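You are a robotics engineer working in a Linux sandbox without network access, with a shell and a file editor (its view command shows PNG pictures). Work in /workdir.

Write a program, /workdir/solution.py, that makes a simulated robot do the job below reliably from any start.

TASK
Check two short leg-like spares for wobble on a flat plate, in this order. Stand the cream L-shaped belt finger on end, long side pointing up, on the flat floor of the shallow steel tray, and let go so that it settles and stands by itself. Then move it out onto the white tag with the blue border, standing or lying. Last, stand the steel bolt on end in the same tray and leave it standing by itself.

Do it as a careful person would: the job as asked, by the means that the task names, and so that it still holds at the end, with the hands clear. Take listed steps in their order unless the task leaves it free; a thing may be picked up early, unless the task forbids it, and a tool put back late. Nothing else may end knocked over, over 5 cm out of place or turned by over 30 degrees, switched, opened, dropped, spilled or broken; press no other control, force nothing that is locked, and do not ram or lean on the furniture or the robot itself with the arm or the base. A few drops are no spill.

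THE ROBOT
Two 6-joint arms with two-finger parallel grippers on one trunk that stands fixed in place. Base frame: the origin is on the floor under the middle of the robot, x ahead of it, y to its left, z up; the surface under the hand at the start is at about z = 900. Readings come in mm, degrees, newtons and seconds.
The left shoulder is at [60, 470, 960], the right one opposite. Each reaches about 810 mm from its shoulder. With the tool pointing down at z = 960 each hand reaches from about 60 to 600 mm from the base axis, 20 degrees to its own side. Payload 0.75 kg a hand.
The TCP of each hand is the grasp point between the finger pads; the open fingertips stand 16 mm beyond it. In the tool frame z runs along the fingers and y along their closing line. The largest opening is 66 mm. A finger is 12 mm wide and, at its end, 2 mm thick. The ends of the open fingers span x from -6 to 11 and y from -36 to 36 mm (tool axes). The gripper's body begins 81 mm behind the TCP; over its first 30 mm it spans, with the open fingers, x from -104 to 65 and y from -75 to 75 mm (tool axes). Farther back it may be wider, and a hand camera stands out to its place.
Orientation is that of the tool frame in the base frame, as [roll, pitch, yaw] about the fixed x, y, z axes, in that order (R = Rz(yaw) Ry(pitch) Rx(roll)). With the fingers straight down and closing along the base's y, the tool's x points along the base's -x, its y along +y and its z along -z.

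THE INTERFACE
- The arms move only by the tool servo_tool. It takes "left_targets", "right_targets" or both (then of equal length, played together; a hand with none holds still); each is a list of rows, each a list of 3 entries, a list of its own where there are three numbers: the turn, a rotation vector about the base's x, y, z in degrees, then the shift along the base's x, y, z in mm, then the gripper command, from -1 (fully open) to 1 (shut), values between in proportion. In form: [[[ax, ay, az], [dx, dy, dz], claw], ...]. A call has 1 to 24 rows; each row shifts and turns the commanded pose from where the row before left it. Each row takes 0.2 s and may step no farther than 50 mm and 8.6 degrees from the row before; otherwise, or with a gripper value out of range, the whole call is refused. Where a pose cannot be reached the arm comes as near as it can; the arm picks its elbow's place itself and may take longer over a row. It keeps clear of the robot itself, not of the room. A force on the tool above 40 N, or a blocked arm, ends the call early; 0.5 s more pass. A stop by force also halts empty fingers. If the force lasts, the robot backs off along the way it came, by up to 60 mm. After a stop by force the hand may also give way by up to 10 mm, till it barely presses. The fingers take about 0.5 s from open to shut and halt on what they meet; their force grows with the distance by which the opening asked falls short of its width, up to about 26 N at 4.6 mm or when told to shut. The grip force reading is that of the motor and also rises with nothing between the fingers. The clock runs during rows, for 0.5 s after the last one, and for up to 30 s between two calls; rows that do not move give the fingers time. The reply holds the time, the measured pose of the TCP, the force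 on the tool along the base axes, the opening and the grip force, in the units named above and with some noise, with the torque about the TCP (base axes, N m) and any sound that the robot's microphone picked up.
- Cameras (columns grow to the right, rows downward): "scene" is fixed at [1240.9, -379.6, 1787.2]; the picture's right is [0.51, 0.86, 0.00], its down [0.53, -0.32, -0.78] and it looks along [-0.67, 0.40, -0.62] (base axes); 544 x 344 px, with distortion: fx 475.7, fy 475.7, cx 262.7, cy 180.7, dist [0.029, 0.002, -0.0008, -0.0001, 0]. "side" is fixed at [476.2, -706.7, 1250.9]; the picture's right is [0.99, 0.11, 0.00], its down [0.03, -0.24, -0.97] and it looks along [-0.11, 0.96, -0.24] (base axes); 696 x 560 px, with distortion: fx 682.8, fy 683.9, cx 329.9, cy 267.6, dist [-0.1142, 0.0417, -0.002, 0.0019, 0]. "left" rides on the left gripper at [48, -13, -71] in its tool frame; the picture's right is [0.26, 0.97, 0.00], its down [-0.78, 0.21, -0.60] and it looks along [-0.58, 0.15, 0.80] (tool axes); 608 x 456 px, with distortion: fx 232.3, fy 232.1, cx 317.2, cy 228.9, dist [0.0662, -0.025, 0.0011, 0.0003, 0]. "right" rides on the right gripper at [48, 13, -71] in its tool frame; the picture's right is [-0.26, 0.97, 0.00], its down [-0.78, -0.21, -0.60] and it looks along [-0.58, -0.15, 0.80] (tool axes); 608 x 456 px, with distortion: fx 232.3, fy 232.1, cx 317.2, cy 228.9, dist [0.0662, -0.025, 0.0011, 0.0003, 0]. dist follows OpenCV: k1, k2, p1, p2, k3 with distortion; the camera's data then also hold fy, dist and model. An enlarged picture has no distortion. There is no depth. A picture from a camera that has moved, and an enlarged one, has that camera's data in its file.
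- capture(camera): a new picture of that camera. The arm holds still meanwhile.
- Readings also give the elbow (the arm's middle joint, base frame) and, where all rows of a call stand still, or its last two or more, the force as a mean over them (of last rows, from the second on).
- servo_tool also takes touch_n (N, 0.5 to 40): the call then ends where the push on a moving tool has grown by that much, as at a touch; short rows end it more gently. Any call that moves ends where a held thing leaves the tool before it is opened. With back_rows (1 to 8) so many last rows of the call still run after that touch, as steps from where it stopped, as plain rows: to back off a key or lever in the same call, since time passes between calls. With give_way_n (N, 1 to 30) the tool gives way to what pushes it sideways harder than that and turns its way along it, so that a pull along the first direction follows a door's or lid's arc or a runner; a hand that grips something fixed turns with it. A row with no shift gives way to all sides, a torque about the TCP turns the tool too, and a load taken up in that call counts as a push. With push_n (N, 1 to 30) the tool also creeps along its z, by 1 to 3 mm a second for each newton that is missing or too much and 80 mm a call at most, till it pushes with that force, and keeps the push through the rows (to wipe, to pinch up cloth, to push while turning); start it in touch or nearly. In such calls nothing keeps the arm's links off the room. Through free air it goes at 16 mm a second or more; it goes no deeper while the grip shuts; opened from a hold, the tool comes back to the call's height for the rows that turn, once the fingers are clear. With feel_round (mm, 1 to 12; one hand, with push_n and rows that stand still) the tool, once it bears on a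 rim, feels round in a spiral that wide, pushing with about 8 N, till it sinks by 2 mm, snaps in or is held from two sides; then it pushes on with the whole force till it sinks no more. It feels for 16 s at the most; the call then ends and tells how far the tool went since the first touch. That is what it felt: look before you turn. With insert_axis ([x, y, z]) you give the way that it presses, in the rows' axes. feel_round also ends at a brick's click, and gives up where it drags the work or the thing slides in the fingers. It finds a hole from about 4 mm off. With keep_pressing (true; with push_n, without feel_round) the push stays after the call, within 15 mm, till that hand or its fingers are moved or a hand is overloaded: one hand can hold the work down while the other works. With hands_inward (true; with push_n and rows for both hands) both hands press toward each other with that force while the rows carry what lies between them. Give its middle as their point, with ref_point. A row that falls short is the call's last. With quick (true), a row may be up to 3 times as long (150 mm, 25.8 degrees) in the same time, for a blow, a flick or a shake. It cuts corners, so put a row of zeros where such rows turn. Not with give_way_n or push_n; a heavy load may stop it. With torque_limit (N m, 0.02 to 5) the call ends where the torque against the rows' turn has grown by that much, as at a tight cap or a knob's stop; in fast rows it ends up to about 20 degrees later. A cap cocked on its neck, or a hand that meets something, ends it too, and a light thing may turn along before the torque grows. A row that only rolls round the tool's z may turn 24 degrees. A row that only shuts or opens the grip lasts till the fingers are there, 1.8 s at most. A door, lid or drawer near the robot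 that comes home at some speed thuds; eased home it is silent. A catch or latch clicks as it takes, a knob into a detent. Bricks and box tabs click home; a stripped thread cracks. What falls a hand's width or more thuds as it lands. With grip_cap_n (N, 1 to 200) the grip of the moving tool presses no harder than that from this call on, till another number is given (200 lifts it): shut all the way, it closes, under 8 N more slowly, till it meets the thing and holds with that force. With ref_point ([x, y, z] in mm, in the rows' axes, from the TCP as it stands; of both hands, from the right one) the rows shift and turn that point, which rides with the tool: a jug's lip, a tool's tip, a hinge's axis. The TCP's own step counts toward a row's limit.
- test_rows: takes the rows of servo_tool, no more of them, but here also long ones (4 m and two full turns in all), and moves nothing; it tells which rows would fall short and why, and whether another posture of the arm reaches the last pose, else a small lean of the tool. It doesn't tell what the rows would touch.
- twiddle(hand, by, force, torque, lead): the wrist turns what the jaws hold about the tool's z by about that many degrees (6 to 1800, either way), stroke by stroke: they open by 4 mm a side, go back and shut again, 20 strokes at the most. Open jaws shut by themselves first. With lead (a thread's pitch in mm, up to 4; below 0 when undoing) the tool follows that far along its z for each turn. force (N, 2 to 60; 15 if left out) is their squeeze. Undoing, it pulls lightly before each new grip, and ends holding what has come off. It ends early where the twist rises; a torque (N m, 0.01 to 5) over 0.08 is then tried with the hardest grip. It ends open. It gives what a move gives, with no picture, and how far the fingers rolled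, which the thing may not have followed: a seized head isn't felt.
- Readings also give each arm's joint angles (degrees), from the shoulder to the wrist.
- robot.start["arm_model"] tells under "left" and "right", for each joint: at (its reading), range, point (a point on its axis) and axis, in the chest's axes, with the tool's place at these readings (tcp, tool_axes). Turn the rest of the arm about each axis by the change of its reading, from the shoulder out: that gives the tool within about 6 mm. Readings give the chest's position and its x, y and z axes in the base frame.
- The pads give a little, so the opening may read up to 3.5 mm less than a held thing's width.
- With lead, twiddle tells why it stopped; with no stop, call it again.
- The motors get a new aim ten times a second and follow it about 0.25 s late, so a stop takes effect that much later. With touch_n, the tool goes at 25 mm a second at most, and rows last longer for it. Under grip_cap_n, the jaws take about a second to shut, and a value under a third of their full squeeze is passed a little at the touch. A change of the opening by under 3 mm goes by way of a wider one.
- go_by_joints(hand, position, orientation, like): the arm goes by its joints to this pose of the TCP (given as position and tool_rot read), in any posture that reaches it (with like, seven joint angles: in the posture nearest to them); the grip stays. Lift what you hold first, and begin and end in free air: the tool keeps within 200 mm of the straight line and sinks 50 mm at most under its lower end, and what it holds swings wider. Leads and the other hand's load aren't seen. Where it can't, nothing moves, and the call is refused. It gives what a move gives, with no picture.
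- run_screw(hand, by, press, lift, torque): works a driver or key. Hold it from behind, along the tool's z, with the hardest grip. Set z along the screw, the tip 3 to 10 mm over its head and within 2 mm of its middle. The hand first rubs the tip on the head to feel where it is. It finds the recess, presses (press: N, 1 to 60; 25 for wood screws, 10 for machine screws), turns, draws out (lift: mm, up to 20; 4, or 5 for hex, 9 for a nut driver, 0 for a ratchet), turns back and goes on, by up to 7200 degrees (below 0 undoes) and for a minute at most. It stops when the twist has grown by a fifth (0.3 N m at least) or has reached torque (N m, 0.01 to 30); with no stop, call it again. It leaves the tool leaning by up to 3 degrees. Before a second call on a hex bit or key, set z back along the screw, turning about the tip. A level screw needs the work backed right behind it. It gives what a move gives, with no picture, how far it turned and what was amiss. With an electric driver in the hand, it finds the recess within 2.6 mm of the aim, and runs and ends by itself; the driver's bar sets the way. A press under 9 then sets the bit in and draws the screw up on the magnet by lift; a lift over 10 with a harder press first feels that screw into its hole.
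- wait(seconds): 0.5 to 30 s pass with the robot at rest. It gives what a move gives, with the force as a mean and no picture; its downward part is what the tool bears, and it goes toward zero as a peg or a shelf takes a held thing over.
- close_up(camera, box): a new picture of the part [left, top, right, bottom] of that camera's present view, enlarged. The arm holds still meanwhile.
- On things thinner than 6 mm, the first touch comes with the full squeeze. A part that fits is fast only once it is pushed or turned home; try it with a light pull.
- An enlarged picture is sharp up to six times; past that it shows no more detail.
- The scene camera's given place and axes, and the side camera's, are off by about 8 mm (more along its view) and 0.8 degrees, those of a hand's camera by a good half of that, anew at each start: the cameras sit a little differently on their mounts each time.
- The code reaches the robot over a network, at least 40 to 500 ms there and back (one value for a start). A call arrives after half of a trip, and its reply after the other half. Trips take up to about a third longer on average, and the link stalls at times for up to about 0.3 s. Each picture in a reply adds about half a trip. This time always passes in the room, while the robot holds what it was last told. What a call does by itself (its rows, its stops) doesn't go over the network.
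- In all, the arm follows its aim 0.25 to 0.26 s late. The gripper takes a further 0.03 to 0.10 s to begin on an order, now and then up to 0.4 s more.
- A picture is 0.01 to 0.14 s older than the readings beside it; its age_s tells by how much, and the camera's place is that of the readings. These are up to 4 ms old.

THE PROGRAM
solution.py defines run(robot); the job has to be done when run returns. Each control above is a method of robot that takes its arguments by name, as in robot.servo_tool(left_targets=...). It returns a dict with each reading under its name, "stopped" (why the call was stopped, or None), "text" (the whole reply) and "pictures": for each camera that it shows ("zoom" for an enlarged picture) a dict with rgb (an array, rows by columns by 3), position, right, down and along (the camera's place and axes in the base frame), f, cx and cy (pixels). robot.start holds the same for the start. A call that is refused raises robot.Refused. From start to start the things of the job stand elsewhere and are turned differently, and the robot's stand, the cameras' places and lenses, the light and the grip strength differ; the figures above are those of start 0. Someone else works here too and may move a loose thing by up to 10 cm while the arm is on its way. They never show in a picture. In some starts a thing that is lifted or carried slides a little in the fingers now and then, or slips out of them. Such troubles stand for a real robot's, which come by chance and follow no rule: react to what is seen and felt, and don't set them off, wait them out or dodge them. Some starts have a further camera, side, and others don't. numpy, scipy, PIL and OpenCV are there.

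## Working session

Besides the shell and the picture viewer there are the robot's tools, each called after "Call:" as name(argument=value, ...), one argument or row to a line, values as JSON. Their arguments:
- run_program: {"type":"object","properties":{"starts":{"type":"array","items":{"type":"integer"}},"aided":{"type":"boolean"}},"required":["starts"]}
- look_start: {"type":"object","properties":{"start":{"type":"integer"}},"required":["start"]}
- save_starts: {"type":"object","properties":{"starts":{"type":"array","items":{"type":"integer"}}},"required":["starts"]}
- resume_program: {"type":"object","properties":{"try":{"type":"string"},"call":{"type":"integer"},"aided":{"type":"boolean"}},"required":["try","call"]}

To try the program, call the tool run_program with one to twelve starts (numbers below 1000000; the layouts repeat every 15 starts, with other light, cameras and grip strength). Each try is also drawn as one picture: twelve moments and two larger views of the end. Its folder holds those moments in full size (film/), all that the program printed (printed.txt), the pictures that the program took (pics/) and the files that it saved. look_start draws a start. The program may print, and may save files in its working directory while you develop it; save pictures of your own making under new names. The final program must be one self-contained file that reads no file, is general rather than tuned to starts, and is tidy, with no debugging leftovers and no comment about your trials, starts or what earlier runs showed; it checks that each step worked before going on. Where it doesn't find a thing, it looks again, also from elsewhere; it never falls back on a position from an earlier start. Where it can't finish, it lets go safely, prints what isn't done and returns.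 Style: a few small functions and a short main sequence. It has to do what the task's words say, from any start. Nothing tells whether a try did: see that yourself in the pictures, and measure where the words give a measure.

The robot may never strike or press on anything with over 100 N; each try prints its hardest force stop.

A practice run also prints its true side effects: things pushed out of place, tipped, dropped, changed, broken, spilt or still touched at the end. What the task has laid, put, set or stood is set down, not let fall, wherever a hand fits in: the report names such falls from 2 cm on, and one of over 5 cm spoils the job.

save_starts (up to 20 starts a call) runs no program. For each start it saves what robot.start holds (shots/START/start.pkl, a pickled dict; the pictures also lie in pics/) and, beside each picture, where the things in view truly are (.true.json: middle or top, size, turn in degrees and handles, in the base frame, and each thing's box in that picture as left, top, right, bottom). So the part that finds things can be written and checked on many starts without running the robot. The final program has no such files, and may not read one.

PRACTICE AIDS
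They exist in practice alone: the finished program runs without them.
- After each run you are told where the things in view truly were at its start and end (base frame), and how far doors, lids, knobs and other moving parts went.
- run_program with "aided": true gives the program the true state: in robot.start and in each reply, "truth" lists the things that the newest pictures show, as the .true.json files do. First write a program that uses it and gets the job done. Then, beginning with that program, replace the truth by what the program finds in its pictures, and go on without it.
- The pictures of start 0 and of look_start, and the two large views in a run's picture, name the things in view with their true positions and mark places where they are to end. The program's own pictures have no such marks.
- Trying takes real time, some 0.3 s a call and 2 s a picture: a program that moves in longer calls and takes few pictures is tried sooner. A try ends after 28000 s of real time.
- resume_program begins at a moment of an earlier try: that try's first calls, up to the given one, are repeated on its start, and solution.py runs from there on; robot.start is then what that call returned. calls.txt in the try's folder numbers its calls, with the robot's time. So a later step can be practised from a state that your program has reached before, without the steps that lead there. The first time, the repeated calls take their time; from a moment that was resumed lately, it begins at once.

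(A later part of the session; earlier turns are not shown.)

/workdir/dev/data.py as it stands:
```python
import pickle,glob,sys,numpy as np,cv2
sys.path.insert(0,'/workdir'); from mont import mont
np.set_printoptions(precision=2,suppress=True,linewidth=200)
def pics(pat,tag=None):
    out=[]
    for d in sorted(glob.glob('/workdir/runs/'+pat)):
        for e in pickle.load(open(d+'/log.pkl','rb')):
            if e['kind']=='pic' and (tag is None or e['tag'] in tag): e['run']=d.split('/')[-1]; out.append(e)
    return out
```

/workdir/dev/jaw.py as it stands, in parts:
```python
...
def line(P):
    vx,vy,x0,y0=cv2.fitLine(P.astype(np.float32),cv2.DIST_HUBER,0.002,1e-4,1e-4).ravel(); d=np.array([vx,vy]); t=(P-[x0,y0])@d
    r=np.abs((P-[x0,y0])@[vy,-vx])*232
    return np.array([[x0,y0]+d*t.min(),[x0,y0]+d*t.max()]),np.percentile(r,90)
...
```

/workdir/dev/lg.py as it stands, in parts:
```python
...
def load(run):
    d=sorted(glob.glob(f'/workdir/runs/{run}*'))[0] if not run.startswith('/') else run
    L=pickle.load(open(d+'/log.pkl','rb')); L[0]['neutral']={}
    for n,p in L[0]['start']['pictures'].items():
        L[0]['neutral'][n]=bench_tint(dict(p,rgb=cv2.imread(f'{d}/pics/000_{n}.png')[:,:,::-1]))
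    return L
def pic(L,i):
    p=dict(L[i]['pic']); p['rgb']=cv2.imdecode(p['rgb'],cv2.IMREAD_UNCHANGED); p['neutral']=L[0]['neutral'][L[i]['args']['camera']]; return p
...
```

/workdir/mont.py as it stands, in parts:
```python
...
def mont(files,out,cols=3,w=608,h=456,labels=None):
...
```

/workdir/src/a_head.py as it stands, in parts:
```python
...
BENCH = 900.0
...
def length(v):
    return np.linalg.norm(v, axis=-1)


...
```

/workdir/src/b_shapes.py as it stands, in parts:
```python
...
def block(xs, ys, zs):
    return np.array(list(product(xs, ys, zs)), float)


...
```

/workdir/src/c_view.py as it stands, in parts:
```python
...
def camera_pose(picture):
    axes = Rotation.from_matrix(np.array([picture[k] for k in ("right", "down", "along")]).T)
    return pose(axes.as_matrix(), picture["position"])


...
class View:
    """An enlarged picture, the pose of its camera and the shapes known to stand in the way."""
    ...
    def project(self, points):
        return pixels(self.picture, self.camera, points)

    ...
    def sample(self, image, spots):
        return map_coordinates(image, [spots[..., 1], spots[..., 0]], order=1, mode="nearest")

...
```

```bash
cd /workdir; ls runs | tail -8; ls runs/012_start3*; cut -c1-190 runs/012_start3*/printed.txt | head -150
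```

```text
010_start27
010_start29
011_start0
011_start2
012_start0
012_start2
012_start3
012_start8
calls.txt
film
film.png
log.pkl
pics
printed.txt
solution.py
[  6.5]  travel left [ 195.7  557.2 1148.7] err [-4.3 -2.8 -1.3] [ 0.6  0.1 -0.2] q [ 32.  -34.3 103.4   0.6 110.7  12.4] 0.1s
[ 10.6]  travel right [ 198.1 -556.1 1148.8] err [-1.9  3.9 -1.2] [ 0.2 -0.4  0.2] q [-32.4 -34.1 103.2   0.4 110.6 -12.4] 0.0s
[ 10.6]   fit #4 tray reach 125 0.83 0.83 0.83 [494.7 -85.  896.1] z[ 0.01 -0.    1.  ] x[-1.    0.    0.01] 1.4s
[ 10.6]   fit #6 tray reach 30 0.83 0.83 0.83 [494.5 -85.1 896. ] z[ 0.01 -0.    1.  ] x[-1.    0.    0.01] 0.8s
[ 10.6] FOUND tray [497.3 -82.4 909.6] [497.2 -82.4 900.6] z[ 0.01 -0.    1.  ] x[-1.    0.    0.01]
[ 10.6]   fit #8 tag reach 125 0.14 0.13 0.13 [484.8 -58.  888.2] z[-0.09  0.03  1.  ] x[-1.   -0.03 -0.09] 1.1s
[ 10.6]   fit #10 tag reach 125 0.86 0.86 0.86 [ 643.3 -169.1  905.6] z[0.01 0.   1.  ] x[-0.5   0.86  0.01] 0.9s
[ 10.6]   fit #12 tag reach 30 0.81 0.81 0.81 [ 643.2 -169.   905.3] z[ 0.01 -0.    1.  ] x[-0.51  0.86  0.01] 0.8s
[ 10.6] FOUND tag [ 641.6 -172.4  901.1] [ 641.6 -172.4  900.6] z[ 0.01 -0.    1.  ] x[-0.51  0.86  0.01]
[ 10.6]   fit #14 belt finger reach 125 0.59 0.59 0.59 [ 467.7 -263.7  898.4] z[-0.01  1.   -0.01] x[0.01 0.01 1.  ] 2.6s
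[ 10.6]   fit #16 belt finger reach 30 0.55 0.55 0.55 [ 469.4 -259.2  901.4] z[-0.  1.  0.] x[ 0. -0.  1.] 1.3s
[ 10.6] FOUND belt finger [ 468.7 -211.2  915.1] [ 468.6 -260.2  900.1] z[-0.  1.  0.] x[ 0. -0.  1.]
[ 10.6]   fit #18 bolt reach 125 0.17 0.17 0.17 [ 289.4 -173.3  908. ] z[ 0.04 -1.   -0.07] x[ 0.01 -0.07  1.  ] 2.1s
[ 10.6]   fit #20 bolt reach 125 0.19 0.16 0.15 [ 643.  -123.7  915. ] z[ 0.49 -0.87 -0.02] x[ 0.01 -0.01  1.  ] 1.2s
[ 10.6]   fit #22 bolt reach 125 0.68 0.68 0.68 [445.5  64.9 905. ] z[ 1.    0.01 -0.06] x[0.06 0.   1.  ] 1.0s
[ 10.6]   fit #24 bolt reach 30 0.70 0.70 0.70 [446.4  65.5 906.6] z[ 1.    0.02 -0.05] x[0.05 0.01 1.  ] 0.8s
[ 10.6] FOUND bolt [476.4  66.9 907.2] [447.7  66.2 908.7] z[ 1.    0.02 -0.05] x[0.05 0.01 1.  ]
[ 10.6] MAP 16190 298
[ 10.6]   fit #28 tray reach 30 0.81 0.81 0.81 [494.8 -85.  896.3] z[ 0.01 -0.    1.  ] x[ 1.   -0.   -0.01] 1.0s
[ 10.6] FOUND tray [497.3 -82.4 909.6] [497.2 -82.4 900.6] z[ 0.01 -0.    1.  ] x[ 1.   -0.   -0.01]
[ 10.6]   fit #30 belt finger reach 30 0.57 0.57 0.57 [ 468.7 -260.   900.2] z[0.01 1.   0.01] x[ 0.01 -0.01  1.  ] 0.9s
[ 10.6] FOUND belt finger [ 468.9 -211.2  915.5] [ 468.6 -260.1  900.1] z[0.01 1.   0.01] x[ 0.01 -0.01  1.  ]
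[ 10.6] PICK belt finger right pitch 105 hand [ 468.9 -213.1  918.1] z[-0.01  0.27 -0.96] x[-0.01 -0.96 -0.27] 1.7s
[ 38.5]  travel right [ 471.6 -235.6  989.3] err [ 2.3 -2.5 -1.1] [-0.3 -0.1 -0.4] q [ 23.8  18.8  79.4  14.3  76.1 -68.2] 0.1s
[ 39.7]  glide [ 468.9 -233.3  989. ] err [-0.4 -0.2 -1.4] [-0.4  0.2  0.2]
[ 39.7]   fit #35 jaws reach 18 0.99 0.99 0.99 [ 6.1 -1.5 -4.2] z[ 0. -0.  1.] x[ 1.  0. -0.] 0.7s
[ 39.7]   fit #37 belt finger reach 45 0.63 0.53 0.51 [ 464.6 -283.8  898.9] z[-0.03  1.   -0.  ] x[-0.01  0.    1.  ] 0.3s
[ 39.7]  spot belt finger moved [ -6.1 -23.6  -1.8] [-0.6 -1.1  2.2]
[ 43.2]  glide [ 463.6 -245.5  954. ] err [0.4 0.7 4. ] [ 0.4 -0.3  0. ]
[ 43.2]   fit #40 belt finger reach 12 0.03 0.03 0.03 [ 457.5 -290.   903.8] z[0.25 0.97 0.02] x[ 0.01 -0.02  1.  ] 0.6s
Setback: the belt finger is not where it was seen.
[ 48.8]  glide [ 462.8 -261.2 1001.1] err [-0.5 -1.7 -0.8] [-0.4  0.4 -0.1]
[ 55.7]  travel right [ 196.9 -557.  1151. ] err [-3.1  3.   1. ] [-0.6 -0.2 -0.1] q [-31.9 -34.2 102.9  -0.4 110.8 -12. ] 0.0s
[ 55.7]   fit #47 tray reach 30 0.81 0.81 0.81 [491.3 -97.1 895.7] z[0.01 0.   1.  ] x[-1.    0.    0.01] 0.7s
[ 55.7] FOUND tray [494.2 -94.2 909.6] [494.1 -94.2 900.6] z[0.01 0.   1.  ] x[-1.    0.    0.01]
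[ 55.7]   fit #49 belt finger reach 30 0.51 0.51 0.48 [ 414.  -255.   901.3] z[0.48 0.83 0.29] x[-0.06 -0.3   0.95] 1.3s
[ 55.7]   fit #51 belt finger reach 30 0.77 0.77 0.77 [ 398.3 -283.   898. ] z[0.45 0.89 0.01] x[ 0.01 -0.02  1.  ] 1.0s
[ 55.7]   fit #53 belt finger reach 30 0.77 0.77 0.77 [ 398.8 -282.2  898.6] z[0.45 0.89 0.01] x[ 0.01 -0.02  1.  ] 1.3s
[ 55.7] FOUND belt finger [ 422.4 -237.4  915.9] [ 400.  -280.8  900.3] z[0.45 0.89 0.01] x[ 0.01 -0.02  1.  ]
[ 55.7] PICK belt finger right pitch 66 hand [ 426.  -230.4  917.1] z[-0.2  -0.34 -0.92] x[-0.41 -0.82  0.4 ] 0.5s
[ 66.8]  travel right [ 432.3 -231.7  987.1] err [ 6.3 -1.3 -5. ] [-0.1  0.1  0.2] q [ 36.7  33.1  58.5  -9.7 109.9 -28.3] 0.1s
[ 68.5]  glide [ 423.7 -230.2  993.2] err [-2.3  0.2  1.1] [0.  0.2 0.2]
[ 68.5]   fit #57 belt finger reach 45 0.70 0.70 0.65 [ 398.4 -292.4  900.8] z[0.43 0.9  0.02] x[-0.02 -0.01  1.  ] 0.6s
[ 68.5]  spot belt finger moved [ -3.4 -10.8   0.7] [-0.8 -2.2  1.6]
[ 71.3]  glide [ 422.1 -239.8  953.3] err [-0.9  1.6  0.5] [ 0.2  0.2 -0.3]
[ 71.3]   fit #60 belt finger reach 12 0.69 0.69 0.69 [ 398.  -291.8  900.3] z[0.43 0.9  0.02] x[-0.02 -0.01  1.  ] 0.5s
[ 71.3]  spot belt finger moved [-0.9  0.8 -0.5] [-0.7 -1.9  1.8]
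[ 73.8]  glide [ 423.4 -242.7  928.1] err [ 1.5 -2.3  0.8] [-0.1 -0.4 -0.1]
[ 79.9]  touch [ 422.9 -242.4  917. ] above lowest 14.7
[ 81.4]  grip 0 gap 22.8 [ 422.7 -242.3  917. ]
[ 85.4]  glide [ 422.5 -242.1  945.8] err [-0.2  0.2 -3.2] [ 0.1  0.6 -0. ]
[ 85.4]   fit #69 belt finger reach 7 0.75 0.75 0.64 [ 399.2 -292.2  929.8] z[0.43 0.9  0.01] x[-0.03  0.    1.  ] 0.3s
[ 85.4]  held [ 0.1  0.1 13.6] pitch 67.2 side -0.0 gap 22.8
[ 85.4] GOAL True [ 506. -105.  901.] z[0. 0. 1.] x[-1.  0.  0.] cost 0.8 0.2s
[ 99.7]  travel right [ 435.4 -105.  1000.4] err [0.2 0.2 2. ] [ 0.1 -0.3 -0.1] q [ 62.4  18.3 101.4 -81.7  55.8 111.7] 0.2s
[ 99.7]  glide [ 435.4 -105.  1000.4] err [0.2 0.2 2. ] [ 0.1 -0.3 -0.1]
[ 99.7]   fit #74 belt finger reach 7 0.85 0.85 0.85 [ 451.  -104.7  945.1] z[-0. -0.  1.] x[-1. -0. -0.] 0.4s
[ 99.7]  held [ 0.1  0.1 13.5] pitch 67.3 side -0.2 gap 22.8
[ 99.7]   fit #76 tray reach 50 0.32 0.30 0.28 [505.2 -97.7 903.3] z[0.08 0.07 0.99] x[-1.   -0.03  0.08] 0.5s
[105.0]  glide [ 434.3 -106.3 1102.6] err [-1.1 -1.3  2.2] [-0.  -0.1 -0.6]
[105.0]   fit #79 tray reach 30 0.79 0.79 0.79 [ 488.7 -107.5  896.4] z[ 0.01 -0.    1.  ] x[ 1.   -0.   -0.01] 1.1s
[105.0] FOUND tray [ 491.2 -105.   909.5] [ 491.1 -105.   900.5] z[ 0.01 -0.    1.  ] x[ 1.   -0.   -0.01]
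Setback: the tray is not where it was seen.
[108.8]  glide [ 434.5 -106.4 1104.7] err [0. 0. 0.] [0. 0. 0.]
[108.8]   fit #83 belt finger reach 7 0.83 0.83 0.83 [ 450.1 -105.9 1049.5] z[-0.01 -0.01  1.  ] x[-1.    0.01 -0.01] 0.3s
[108.8]  held [ 0.1  0.2 13.4] pitch 67.4 side -0.2 gap 22.8
[108.8] GOAL True [ 506.1 -105.   901. ] z[0. 0. 1.] x[-1.  0.  0.] cost 0.9 0.2s
[113.0]  travel right [ 436.4 -104.5  993.9] err [ 1.   0.3 -4.4] [-0.2  0.1  0.5] q [ 62.3  19.1 101.6 -82.1  55.5 112.1] 0.1s
[113.0]  glide [ 436.4 -104.5  993.9] err [ 1.   0.3 -4.4] [-0.2  0.1  0.5]
[113.0]   fit #86 belt finger reach 7 0.83 0.83 0.83 [ 451.8 -104.6  938.6] z[-0.  0.  1.] x[-1.   -0.01 -0.  ] 0.3s
[113.0]  held [ 0.1  0.1 13.4] pitch 67.3 side -0.2 gap 22.8
[113.0]   fit #88 tray reach 50 0.73 0.73 0.58 [492.5 -99.6 902. ] z[-0.02  0.04  1.  ] x[1.   0.03 0.02] 0.7s
[113.0]  spot tray moved [1.2 5.8 1.5] [-2.6 -1.7  1.6]
[116.8]  glide [491.5 -96.3 991.1] err [-0.5  0.8  1. ] [ 0.3  0.1 -0.1]
[116.8]   fit #91 belt finger reach 7 0.85 0.85 0.85 [507.2 -98.2 935.8] z[-0.    0.04  1.  ] x[-1.   -0.03 -0.  ] 0.5s
[116.8]  held [ 0.2  0.1 13.6] pitch 67.1 side -0.0 gap 22.8
[119.1]  glide [492.5 -97.2 968.3] err [ 0.6 -0.1  0.1] [-0.  -0.3 -0.2]
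[123.2]  touch [493.5 -96.6 957.3] above lowest 19.1
[123.2]   fit #96 belt finger reach 7 0.85 0.85 0.85 [510.3 -98.8 902.3] z[-0.02  0.05  1.  ] x[-1.   -0.03 -0.02] 0.3s
[123.2]  held [ 0.2  0.1 13.6] pitch 67.0 side -0.0 gap 22.8
[124.8]  grip 27 gap 26.9 [492.3 -98.  950.1]
[125.9]  grip 47 gap 46.9 [492.3 -98.1 949.8]
[128.9]  glide [423.6 -99.2 980.1] err [ 0.5 -1.   1.4] [-0.   0.  -0.3]
[136.3]  travel right [ 197.5 -554.6 1149. ] err [-2.5  5.4 -1. ] [-0.  -0.3  0.5] q [-31.8 -34.3 103.3   0.2 110.7 -12.2] 0.1s
[136.3]   fit #103 tray reach 30 0.78 0.78 0.78 [ 488.9 -104.9  895.8] z[ 0.01 -0.    1.  ] x[ 1.   -0.   -0.01] 0.6s
[136.3] FOUND tray [ 491.7 -102.   909.6] [ 491.6 -102.   900.6] z[ 0.01 -0.    1.  ] x[ 1.   -0.   -0.01]
[136.3]   fit #105 belt finger reach 30 0.57 0.57 0.57 [ 506.9 -103.3  899.2] z[-0.   -0.02  1.  ] x[-1.   -0.02 -0.  ] 0.9s
[136.3] FOUND belt finger [ 492.4 -103.7  949.2] [ 507.6 -102.6  900.3] z[-0.   -0.02  1.  ] x[-1.   -0.02 -0.  ]
[136.3]   fit #107 tag reach 30 0.81 0.81 0.81 [ 637.7 -188.6  905.4] z[ 0.01 -0.    1.  ] x[-0.51  0.86  0.01] 0.6s
[136.3] FOUND tag [ 636.1 -192.   901.2] [ 636.1 -192.   900.7] z[ 0.01 -0.    1.  ] x[-0.51  0.86  0.01]
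[136.3]   fit #109 belt finger reach 30 0.57 0.57 0.57 [ 506.7 -103.7  898.8] z[-0.   -0.02  1.  ] x[-1.   -0.02 -0.  ] 0.8s
[136.3] FOUND belt finger [ 492.5 -103.7  949.2] [ 507.6 -102.7  900.3] z[-0.   -0.02  1.  ] x[-1.   -0.02 -0.  ]
[136.3] PICK belt finger right pitch 54 hand [ 501.  -103.7  954. ] z[ 0.81  0.02 -0.58] x[-0.58  0.   -0.81] 0.4s
[147.6]  travel right [ 443.3 -107.8  998.6] err [ 3.1 -2.3  0.7] [ 0.4  0.  -0.2] q [ 58.2  16.5  96.  -61.4  50.3  92.4] 0.0s
[148.6]  glide [ 440.3 -106.6  998.5] err [ 0.1 -1.1  0.6] [ 0.1  0.  -0.2]
[148.6]   fit #114 belt finger reach 45 0.60 0.60 0.60 [ 508.8 -100.1  902.5] z[-0.03  0.04  1.  ] x[-1.   -0.04 -0.03] 0.4s
[148.6]  spot belt finger moved [-0.   5.1  1.8] [-3.3 -1.4  1.3]
[151.2]  glide [471.6 -99.1 976. ] err [-1.   0.  -0.6] [0.  0.1 0.5]
[151.2]   fit #117 belt finger reach 12 0.76 0.76 0.75 [ 508.6 -100.2  902.3] z[-0.03  0.04  1.  ] x[-1.   -0.05 -0.03] 0.3s
[151.2]  spot belt finger moved [-0.3 -0.5 -0.6] [-3.4 -1.6  1.6]
[153.5]  glide [499.8 -97.5 954.3] err [-0.7  0.7 -1.4] [-0.2 -0.   0.3]
[154.5]  grip 0 gap 22.8 [500.5 -96.9 954.7]
[158.0]  glide [501.3 -95.3 989.6] err [0.8 1.6 2.9] [ 0.4 -0.4  0.6]
[158.0]   fit #123 belt finger reach 8 0.86 0.86 0.86 [510.4 -96.7 936.6] z[-0.05  0.03  1.  ] x[-1.   -0.06 -0.04] 0.3s
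[158.0]  held [0.5 0.  4.9] pitch 53.6 side -0.3 gap 22.8
[158.0] GOAL True [ 650.9 -191.7  901. ] z[0. 0. 1.] x[-0.98  0.17  0.  ] cost 0.9 0.1s
[162.4]  travel right [ 594.8 -184.3  993.1] err [-1.9 -1.9 -3.2] [-0.4  0.7 -0.3] q [ 39.8  29.9  74.9 -53.7  49.6  76.2] 0.1s
[163.7]  glide [ 598.6 -181.4  997.5] err [1.9 1.  1.2] [ 0.4 -0.5  0. ]
[163.7]   fit #127 belt finger reach 8 0.83 0.83 0.70 [ 605.5 -182.1  944.2] z[-0.01 -0.01  1.  ] x[-0.98  0.17 -0.  ] 0.4s
[163.7]  held [0.5 0.1 4.9] pitch 53.8 side -0.2 gap 22.8
[163.7]   fit #129 tag reach 50 0.75 0.75 0.63 [ 636.2 -192.6  903.3] z[0.   0.03 1.  ] x[-0.53  0.84 -0.02] 0.5s
[163.7]  spot tag moved [ 0.1 -3.5  2.6] [-1.8 -0.4  1.9]
[167.2]  glide [ 643.4 -189.9  989. ] err [-1.9  2.6 -0.1] [0.1 0.1 0.1]
[167.2]   fit #132 belt finger reach 8 0.86 0.86 0.68 [ 648.9 -192.   935.7] z[0.02 0.02 1.  ] x[-0.99  0.14  0.02] 0.3s
[167.2]  held [0.4 0.1 4.9] pitch 54.0 side -0.3 gap 22.8
[169.4]  glide [ 645.9 -193.7  968.4] err [ 0.6 -1.3  1.3] [0.1 0.2 0.4]
[175.5]  touch [ 647.7 -194.9  955.1] above lowest 18.0
[175.5]   fit #138 belt finger reach 8 0.84 0.84 0.84 [ 653.8 -197.7  901.8] z[0.01 0.04 1.  ] x[-0.99  0.14  0.01] 0.4s
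[175.5]  held [0.5 0.1 5. ] pitch 53.9 side -0.2 gap 22.8
[177.9]  grip 27 gap 26.8 [ 647.7 -194.9  955.3]
[179.4]  grip 47 gap 46.8 [ 647.7 -195.   955.5]
[182.6]  glide [ 586.4 -186.6  995.2] err [-1.7 -1.5 -4.8] [ 0.4  0.2 -0.5]
[189.6]  travel right [ 198.6 -554.6 1150.9] err [-1.4  5.4  0.9] [ 0.2 -0.4  0.2] q [-31.8 -34.  102.8   0.4 111.  -11.9] 0.0s
[189.6]   fit #145 tag reach 30 0.76 0.76 0.76 [ 637.7 -187.6  905.2] z[ 0.01 -0.    1.  ] x[-0.51  0.86  0.01] 0.5s
[189.6] FOUND tag [ 636.1 -190.9  901.1] [ 636.1 -190.9  900.6] z[ 0.01 -0.    1.  ] x[-0.51  0.86  0.01]
[189.6]   fit #147 belt finger reach 30 0.57 0.57 0.57 [ 652.6 -199.7  899.2] z[-0.   -0.03  1.  ] x[-0.99  0.16  0.  ] 0.8s
[189.6] FOUND belt finger [ 638.  -197.6  949.3] [ 653.  -198.8  900.3] z[-0.   -0.03  1.  ] x[-0.99  0.16  0.  ]
[189.6]   fit #149 tray reach 30 0.82 0.82 0.82 [ 489.5 -103.3  896.5] z[ 0.01 -0.    1.  ] x[ 1.   -0.   -0.01] 0.8s
[189.6] FOUND tray [ 491.9 -100.9  909.7] [ 491.8 -100.9  900.7] z[ 0.01 -0.    1.  ] x[ 1.   -0.   -0.01]
[189.6]   fit #151 bolt reach 30 0.72 0.72 0.72 [441.   47.  906.8] z[ 1.    0.02 -0.05] x[0.05 0.01 1.  ] 0.8s
[189.6] FOUND bolt [470.9  48.4 907.2] [442.2  47.7 908.7] z[ 1.    0.02 -0.05] x[0.05 0.01 1.  ]
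[189.6] PICK bolt left pitch 135 hand [473.6  48.6 918.6] z[ 0.67  0.01 -0.74] x[-0.74 -0.02 -0.67] 5.7s
[206.9]  travel left [430.3  48.9 974.3] err [ 6.8  1.2 -0.1] [-0.5  0.2 -0.4] q [-60.6  27.7  76.5  42.1  60.  -78.7] 0.1s
[208.2]  glide [423.9  50.2 972.2] err [ 0.4  2.5 -2.2] [0.7 0.3 0.5]
[208.2]   fit #156 jaws reach 18 0.98 0.98 0.98 [ 3.7 -5.6  0.2] z[ 0. -0.  1.] x[ 1. -0. -0.] 0.5s
[208.2]   fit #158 bolt reach 45 0.34 0.31 0.31 [463.6  31.5 901.8] z[1.   0.01 0.05] x[-0.06  0.05  1.  ] 0.4s
Setback: the bolt is not where it was seen.
[213.2]  glide [ 389.    49.  1010.6] err [-1.3  0.1  1.4] [-0.2  0.3 -0.2]
[221.6]  travel left [ 199.2  555.1 1150.6] err [-0.8 -4.9  0.6] [-0.3 -0.7 -0. ] q [ 32.2 -34.1 102.9  -0.7 110.7  12. ] 0.1s
[221.6]   fit #165 tray reach 30 0.82 0.82 0.82 [ 489.  -103.7  895.8] z[ 0.01 -0.    1.  ] x[ 1.   -0.   -0.01] 0.7s
[221.6] FOUND tray [ 491.8 -100.9  909.6] [ 491.7 -100.9  900.6] z[ 0.01 -0.    1.  ] x[ 1.   -0.   -0.01]
[221.6]   fit #167 bolt reach 30 0.71 0.71 0.71 [440.8  46.9 906.5] z[ 1.    0.02 -0.05] x[0.05 0.01 1.  ] 0.6s
[221.6] FOUND bolt [470.9  48.4 907.2] [442.2  47.7 908.7] z[ 1.    0.02 -0.05] x[0.05 0.01 1.  ]
[221.6] PICK bolt left pitch 135 hand [473.6  48.6 918.6] z[ 0.67  0.01 -0.74] x[-0.74 -0.02 -0.67] 5.8s
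[236.8]  travel left [426.   49.4 975.2] err [2.5 1.7 0.8] [-0.5 -0.1 -0. ] q [-61.2  27.3  77.3  42.6  60.3 -79.8] 0.2s
[237.9]  glide [423.5  51.  972.6] err [ 0.   3.3 -1.8] [0.7 0.4 0.4]
[237.9]   fit #172 bolt reach 45 0.49 0.49 0.49 [446.3  31.9 913.9] z[ 0.99  0.   -0.13] x[0.13 0.02 0.99] 0.7s
[237.9]  spot bolt moved [  4.  -16.4   3. ] [-0.8  4.3 -1.2]
[240.9]  glide [452.2  30.2 946.9] err [-1.9 -1.3  0.2] [-0.3  0.3 -0. ]
[240.9]   fit #175 bolt reach 12 0.54 0.54 0.54 [438.3  33.6 916.2] z[ 1.    0.01 -0.02] x[0.02 0.02 1.  ] 0.6s
```

```bash
cd /workdir; cut -c1-190 runs/012_start3*/printed.txt | sed -n 150,200p; python3 dev/lg.py 012_start3 37 40r 76 88 158 172 175 179 182 2>&1 | tail -3
```

```text
[240.9]   fit #175 bolt reach 12 0.54 0.54 0.54 [438.3  33.6 916.2] z[ 1.    0.01 -0.02] x[0.02 0.02 1.  ] 0.6s
[240.9]  spot bolt moved [-7.7  2.   6.3] [-0.9 -1.8 -1.1]
[243.4]  glide [470.6  34.1 936. ] err [ 1.2  0.  -1. ] [ 0.  -0.3 -0.3]
[247.5]  touch [471.2  33.9 925.6] above lowest 13.6
[248.6]  grip 0 gap 8.3 [470.3  32.3 925.5]
[252.1]  glide [471.8  32.1 959.9] err [ 1.5 -0.2  2.4] [-0.3 -0.4 -0.1]
[252.1]   fit #183 bolt reach 8 0.52 0.52 0.33 [435.8  32.3 949.7] z[ 1.   -0.01 -0.02] x[0.02 0.01 1.  ] 0.4s
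[252.1]  held [ 4.1  0.  11.2] pitch 135.9 side -0.4 gap 8.3
Setback: there is no safe way to set the bolt down.
[254.2]  glide [472.   31.3 961.7] err [0. 0. 0.] [0. 0. 0.]
[254.2]   fit #186 bolt reach 8 0.56 0.56 0.54 [436.4  31.7 951.1] z[ 1.   -0.03 -0.01] x[0.01 0.01 1.  ] 0.5s
[254.2]  held [ 4.1 -0.3 11.6] pitch 136.0 side -1.1 gap 8.3
Setback: there is no safe way to set the bolt down.
[257.8]  glide [472.1  30.7 963.2] err [0. 0. 0.] [0. 0. 0.]
[257.8]   fit #190 bolt reach 8 0.52 0.52 0.49 [436.3  31.  952.7] z[ 1.   -0.02 -0.01] x[0.01 0.01 1.  ] 0.4s
[257.8]  held [ 4.1 -0.  11.4] pitch 135.9 side -0.5 gap 8.3
Setback: there is no safe way to set the bolt down.
[261.2]  glide [472.   30.6 964.6] err [0. 0. 0.] [0. 0. 0.]
[261.2]   fit #194 bolt reach 8 0.56 0.55 0.32 [436.2  30.9 954. ] z[ 1.   -0.02 -0.01] x[0.01 0.01 1.  ] 0.4s
[261.2]  held [ 4.1  0.  11.4] pitch 135.9 side -0.5 gap 8.3
Setback: there is no safe way to set the bolt down.
[264.7]  glide [471.9  30.4 965.7] err [0. 0. 0.] [0. 0. 0.]
[264.7]   fit #198 bolt reach 8 0.55 0.54 0.33 [436.2  30.7 955.1] z[ 1.   -0.03 -0.01] x[0.01 0.02 1.  ] 0.5s
[264.7]  held [ 4.2 -0.3 11.5] pitch 136.0 side -0.9 gap 8.3
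Setback: there is no safe way to set the bolt down.
[268.1]  glide [472.   30.2 966.6] err [0. 0. 0.] [0. 0. 0.]
[268.1]   fit #202 bolt reach 8 0.56 0.56 0.56 [436.2  30.5 955.9] z[ 1.   -0.02 -0.  ] x[0.   0.02 1.  ] 0.5s
[268.1]  held [ 4.1  0.  11.3] pitch 135.8 side -0.5 gap 8.3
Setback: there is no safe way to set the bolt down.
[271.7]  glide [472.   30.  967.7] err [0. 0. 0.] [0. 0. 0.]
[271.7]   fit #206 bolt reach 8 0.52 0.52 0.33 [436.2  30.3 957. ] z[ 1.   -0.02 -0.  ] x[0.   0.01 1.  ] 0.4s
[271.7]  held [ 4.1 -0.  11.4] pitch 135.8 side -0.5 gap 8.3
Setback: there is no safe way to set the bolt down.
[275.1]  glide [471.8  30.  968.5] err [0. 0. 0.] [0. 0. 0.]
[275.1]   fit #210 bolt reach 8 0.53 0.53 0.51 [436.   30.3 957.7] z[ 1.   -0.02 -0.  ] x[0.   0.02 1.  ] 0.5s
[275.1]  held [ 4.1 -0.  11.3] pitch 135.8 side -0.5 gap 8.3
Setback: there is no safe way to set the bolt down.
[278.6]  glide [471.7  29.8 969.3] err [0. 0. 0.] [0. 0. 0.]
[278.6]   fit #214 bolt reach 8 0.55 0.54 0.51 [435.9  30.1 958.6] z[ 1.   -0.02 -0.  ] x[0.   0.02 1.  ] 0.6s
[278.6]  held [ 4.1  0.  11.3] pitch 135.8 side -0.5 gap 8.3
Setback: there is no safe way to set the bolt down.
[292.4]  touch [472.7  29.5 926.2] above lowest 46.2
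[293.5]  grip 12 gap 12.5 [472.   29.2 925.4]
[294.9]  grip 32 gap 32.2 [469.7  25.6 926. ]
[298.2]  glide [416.3  38.4 974.8] err [ 2.   7.  -1.5] [0.1 0.9 1.6]
[307.2]  travel left [ 198.   554.6 1148.1] err [-2.  -5.4 -1.9] [ 0.  -0.7 -0.6] q [ 31.9 -34.5 103.7  -0.4 110.2  12.4] 0.2s
[307.2]   fit #229 tray reach 30 0.82 0.82 0.82 [ 489.3 -105.2  896.3] z[ 0.01 -0.    1.  ] x[ 1.   -0.   -0.01] 1.1s
[307.2] FOUND tray [ 491.9 -102.6  909.6] [ 491.8 -102.6  900.6] z[ 0.01 -0.    1.  ] x[ 1.   -0.   -0.01]
[307.2]   fit #231 bolt reach 30 0.71 0.71 0.71 [445.3  41.8 906.8] z[ 1.    0.01 -0.05] x[0.05 0.01 1.  ] 0.9s
[307.2] FOUND bolt [475.2  43.  907.1] [446.4  42.5 908.7] z[ 1.    0.01 -0.05] x[0.05 0.01 1.  ]
[307.2] PICK bolt left pitch 135 hand [477.9  43.1 918.6] z[ 0.67  0.01 -0.74] x[-0.74 -0.01 -0.67] 11.1s
    f=[e for e in L if e['kind']=='fit' and e['pic']==i][0]
      ~~~~~~~~~~~~~~~~~~~~~~~~~~~~~~~~~~~~~~~~~~~~~~~~~~^^^
IndexError: list index out of range
```

```bash
cd /workdir; python3 dev/lg.py 012_start3 37 40r 76 88 158 172 175 183 24 2>&1 | tail -3
```

```text
(no output)
```

View /workdir/m.png

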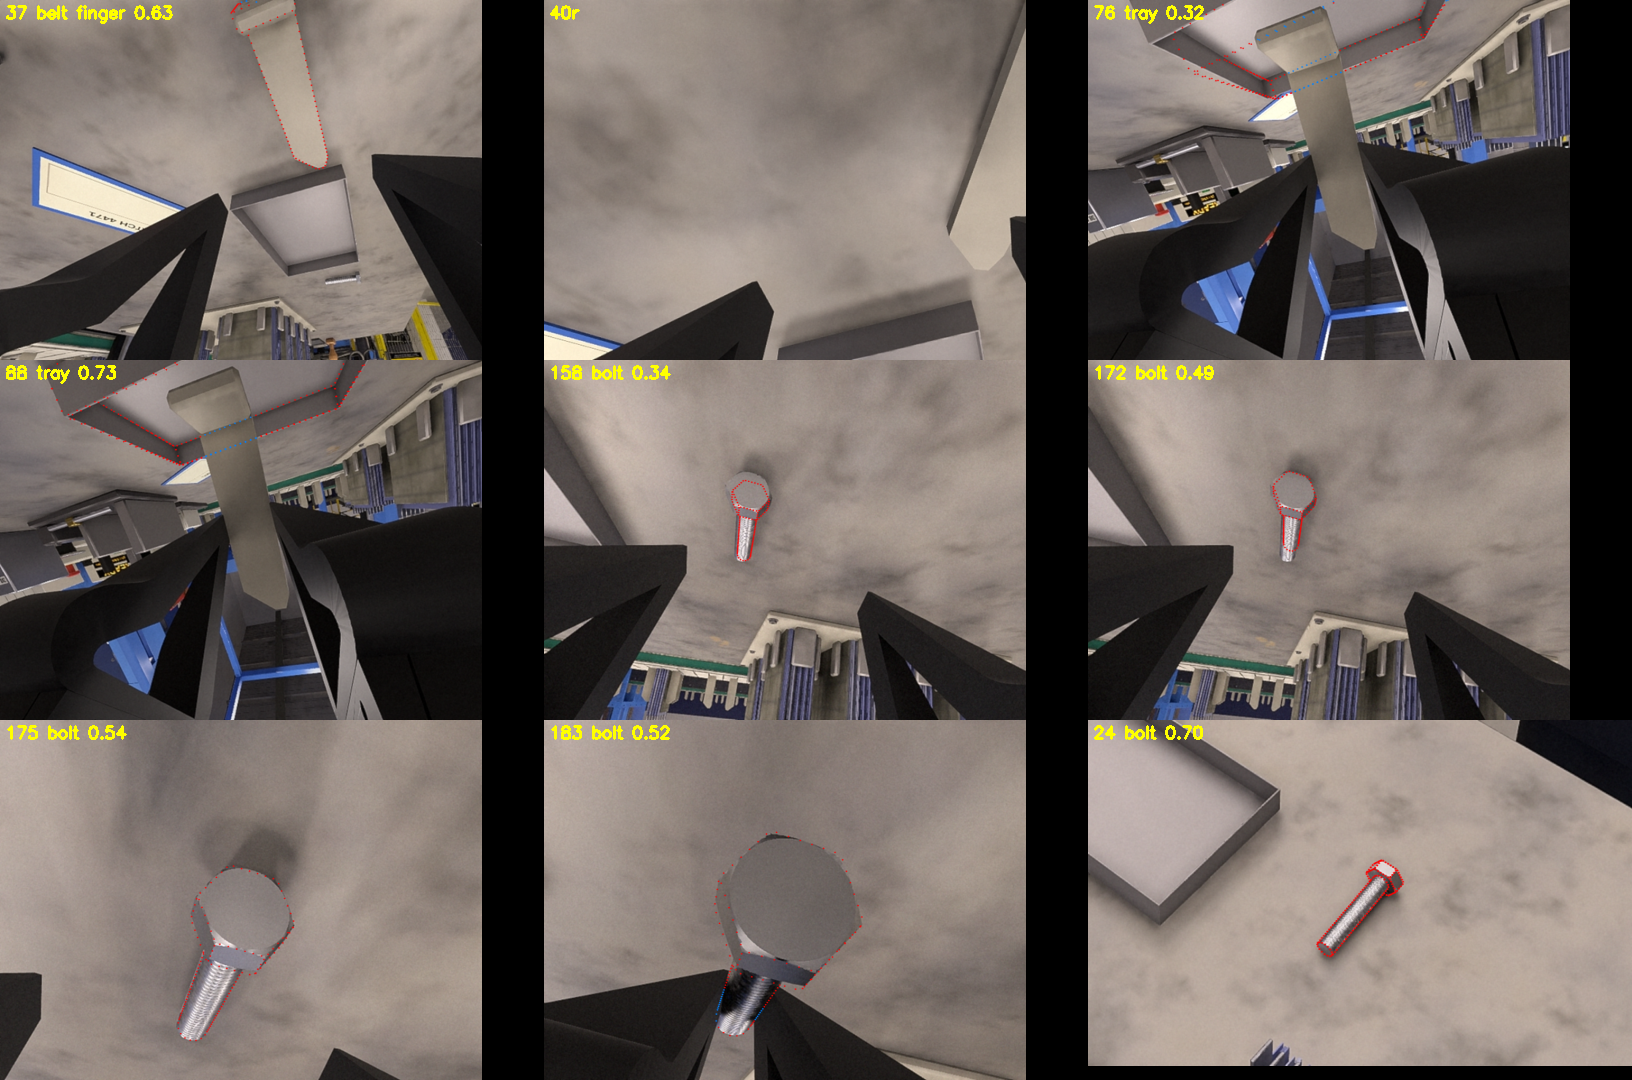

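```bash
cd /workdir; cat dev/vis.py | head -40; cat dev/mapv.py; cat dev/t5.py; cat > dev/barev.py <<'EOF'
import sys; sys.path.insert(0,'/workdir/dev')
from lg import *
ims=[];lab=[]
for run in sys.argv[1:]:
    L=load(run); m=[e for e in L if e['kind']=='map'][0]; p=pic(L,m['pic'])
    view=View(p,camera_pose(L[0]['start']['pictures']['scene']),p['neutral'])
    xs, ys = np.arange(200, 820, 14), np.arange(-560, 561, 14)
    floor = block(xs, ys, [BENCH]); tray=m['places']['tray'][:3,3]
    level = np.percentile(view.sample(view.light, view.project(floor[length(floor - tray) < 200])), 70)
    bare = (view.light > 0.67 * level) & (np.abs(view.tint) < 0.04)
    bare = (bare | (view.light > 0.97 * level)).astype(np.uint8)
    im=p['rgb'][:,:,::-1].copy(); im[bare==0]=im[bare==0]//2+np.uint8([0,0,100])
    for x in (200,250,300,350,400):
        a,b=view.project(np.array([[x,-400,900],[x,400,900]])).astype(int); cv2.line(im,tuple(a.tolist()),tuple(b.tolist()),(0,255,0),1)
    ims.append(im); lab.append(run+' %d'%m['front'])
mont(ims,'/workdir/m.png',2,700,440,lab)
EOF
python3 dev/barev.py 012_start3 012_start8 012_start2 012_start0
```

```text
import sys; sys.path.insert(0,'/workdir/dev')
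from data import *
import time,json
for _f in ('a_head','b_shapes','c_view'): exec(open(f'/workdir/src/{_f}.py').read())
def mkview(p,screens=()):
    if 'dist' in p:
        K=np.array([[p['f'],0,p['cx']],[0,p['fy'],p['cy']],[0,0,1]]); K2=K.copy(); K2[1,1]=p['f']
        p=dict(p,rgb=cv2.undistort(p['rgb'],K,np.array(p['dist']),None,K2))
    return View(p,camera_pose(p),0,screens)
def draw(v,items,up=1,crop=None):
    im=cv2.resize(v.picture['rgb'][:,:,::-1],None,fx=up,fy=up,interpolation=cv2.INTER_CUBIC); allp=[]
    for k,(sh,T) in enumerate(items):
        P,_,_=sh.edges(apply(inverse(T),v.eye)); P=apply(T,P); s=v.shows(P); uv=(v.project(P)+.5)*up-.5
        for (u,w),ok in zip(uv,s):
            if abs(u)<5000 and abs(w)<5000: cv2.circle(im,(int(u*16),int(w*16)),14,[(0,0,255),(0,200,0),(255,0,255),(0,160,255)][k%4] if ok else (255,128,0),-1,cv2.LINE_AA,4)
        allp.append(uv[s])
    if crop:
        a=np.vstack(allp); lo=np.maximum(a.min(0)-crop,0).astype(int); hi=(a.max(0)+crop).astype(int); im=im[lo[1]:hi[1],lo[0]:hi[0]]
    return im
NAMES={'belt finger':'spare belt finger','bolt':'bolt','tray':'weighing tray','tag':'batch tag'}
def truth0(run):
    s=int(run.split('start')[-1])%15; d={}
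    for f in glob.glob(f'/workdir/shots/{s}/pics/*.true.json'):
        for t in json.load(open(f))['things']: d[t['name']]=t
    return d
import sys; sys.path.insert(0,'/workdir/dev')
from lg import *
ims=[];lab=[]
for run in sys.argv[1:]:
    L=load(run); e=[e for e in L if e['kind']=='map'][0]; c=e['clutter']
    H=np.zeros((45,81)); ix=((c[:,0]-200)/14+.5).astype(int); iy=((c[:,1]+560)/14+.5).astype(int); np.maximum.at(H,(ix,iy),c[:,2]-893)
    im=cv2.resize(cv2.applyColorMap((H*1.35).astype(np.uint8),cv2.COLORMAP_JET),None,fx=7,fy=7,interpolation=cv2.INTER_NEAREST)
    for n,T in e['places'].items():
        P=apply(T,TH[n].shape.corners); cv2.polylines(im,[cv2.convexHull(((P[:,1::-1]-[-567,193])/2).astype(np.int32))],True,(255,255,255),1)
    cv2.line(im,(0,int((e['front']-193)/2)),(600,int((e['front']-193)/2)),(0,255,255),1)
    ims+=[pic(L,e['pic'])['rgb'][:,:,::-1].copy(),im]; lab+=[run,'']
mont(ims,'/workdir/m.png',4,400,250,lab)
# planner on the true layouts
import sys,time,pickle,json,glob
exec(''.join(open(f).read() for f in sorted(glob.glob('/workdir/src/[a-g]_*.py'))))
np.set_printoptions(precision=1,suppress=True,linewidth=200)
def truth0(s):
    d={}
    for f in glob.glob(f'/workdir/shots/{s}/pics/*.true.json'):
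        for t in json.load(open(f))['things']: d[t['name']]=t
    return d
class Fake:
    def __init__(s,st): s.start=st
    def close_up(s,camera,box):
        p=s.start['pictures'][camera]; K=np.array([[p['f'],0,p['cx']],[0,p['fy'],p['cy']],[0,0,1]])
        p=dict(p,rgb=cv2.undistort(p['rgb'],K,np.array(p['dist']))); l,t,r,b=box; k=min(p['rgb'].shape[1]/(r-l),p['rgb'].shape[0]/(b-t))
        p['rgb']=cv2.resize(p['rgb'][t:b,l:r],None,fx=k,fy=k,interpolation=cv2.INTER_CUBIC); p['f']*=k; p['cx']=(p['cx']-l+.5)*k-.5; p['cy']=(p['cy']-t+.5)*k-.5
        return {'pictures':{'zoom':p}}
def mkbench(s):
    b=Bench(Fake(pickle.load(open(f'/workdir/shots/{s}/start.pkl','rb')))); tr=truth0(s); c=np.array(tr['weighing tray']['centre'])
    b.places={'tray':TRAY.shape.resting(np.eye(3),c),'tag':TAG.shape.resting(spin(Z,tr['batch tag']['yaw']),np.array(tr['batch tag']['centre'])),
      'belt finger':FINGER.shape.resting(spin(Z,-90)@FINGER.rests[1],c+[-28,-131,0]),'bolt':BOLT.shape.resting(spin(Z,180)@BOLT.rests[1],c+[-20,150,0])}
    b.survey=lambda t:None; b.map_clutter(); return b
def desc(a,h): q=a.solve(h); return 't%3.0f e%3.0f w%3.0f%s'%(heading(-h[2,2],-h[2,0]),q[2],q[4],'*' if abs(h[2,1])>.1 else '')
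def sim(b,part,site):
    for k in range(3):
        t=time.time(); p=Planner(b,part,site); a,held,op=p.choose_pick(); h=b.places[part.name]@inverse(held); a.held=held; a.part=part
        g,fin=Planner(b,part,site).choose_goal(a); a.part=None
        print(' |',part.name[-6:-3]+a.name[0].upper(),desc(a,h),'c%.0f'%p.cost(a,h,backed(h,75),op),'>' if fin else '~',desc(a,g@inverse(held)),'c%.0f'%p.set_down_cost(a,held,g),'%.0fs'%(time.time()-t),end=''); b.places[part.name]=g
        if fin: break
if __name__=='__main__':
  for s in map(int,sys.argv[1:]):
    b=mkbench(s); print('\n%2d'%s,b.front,end='')
    for part,site in ((FINGER,TRAY),(FINGER,TAG),(BOLT,TRAY)): sim(b,part,site)
```

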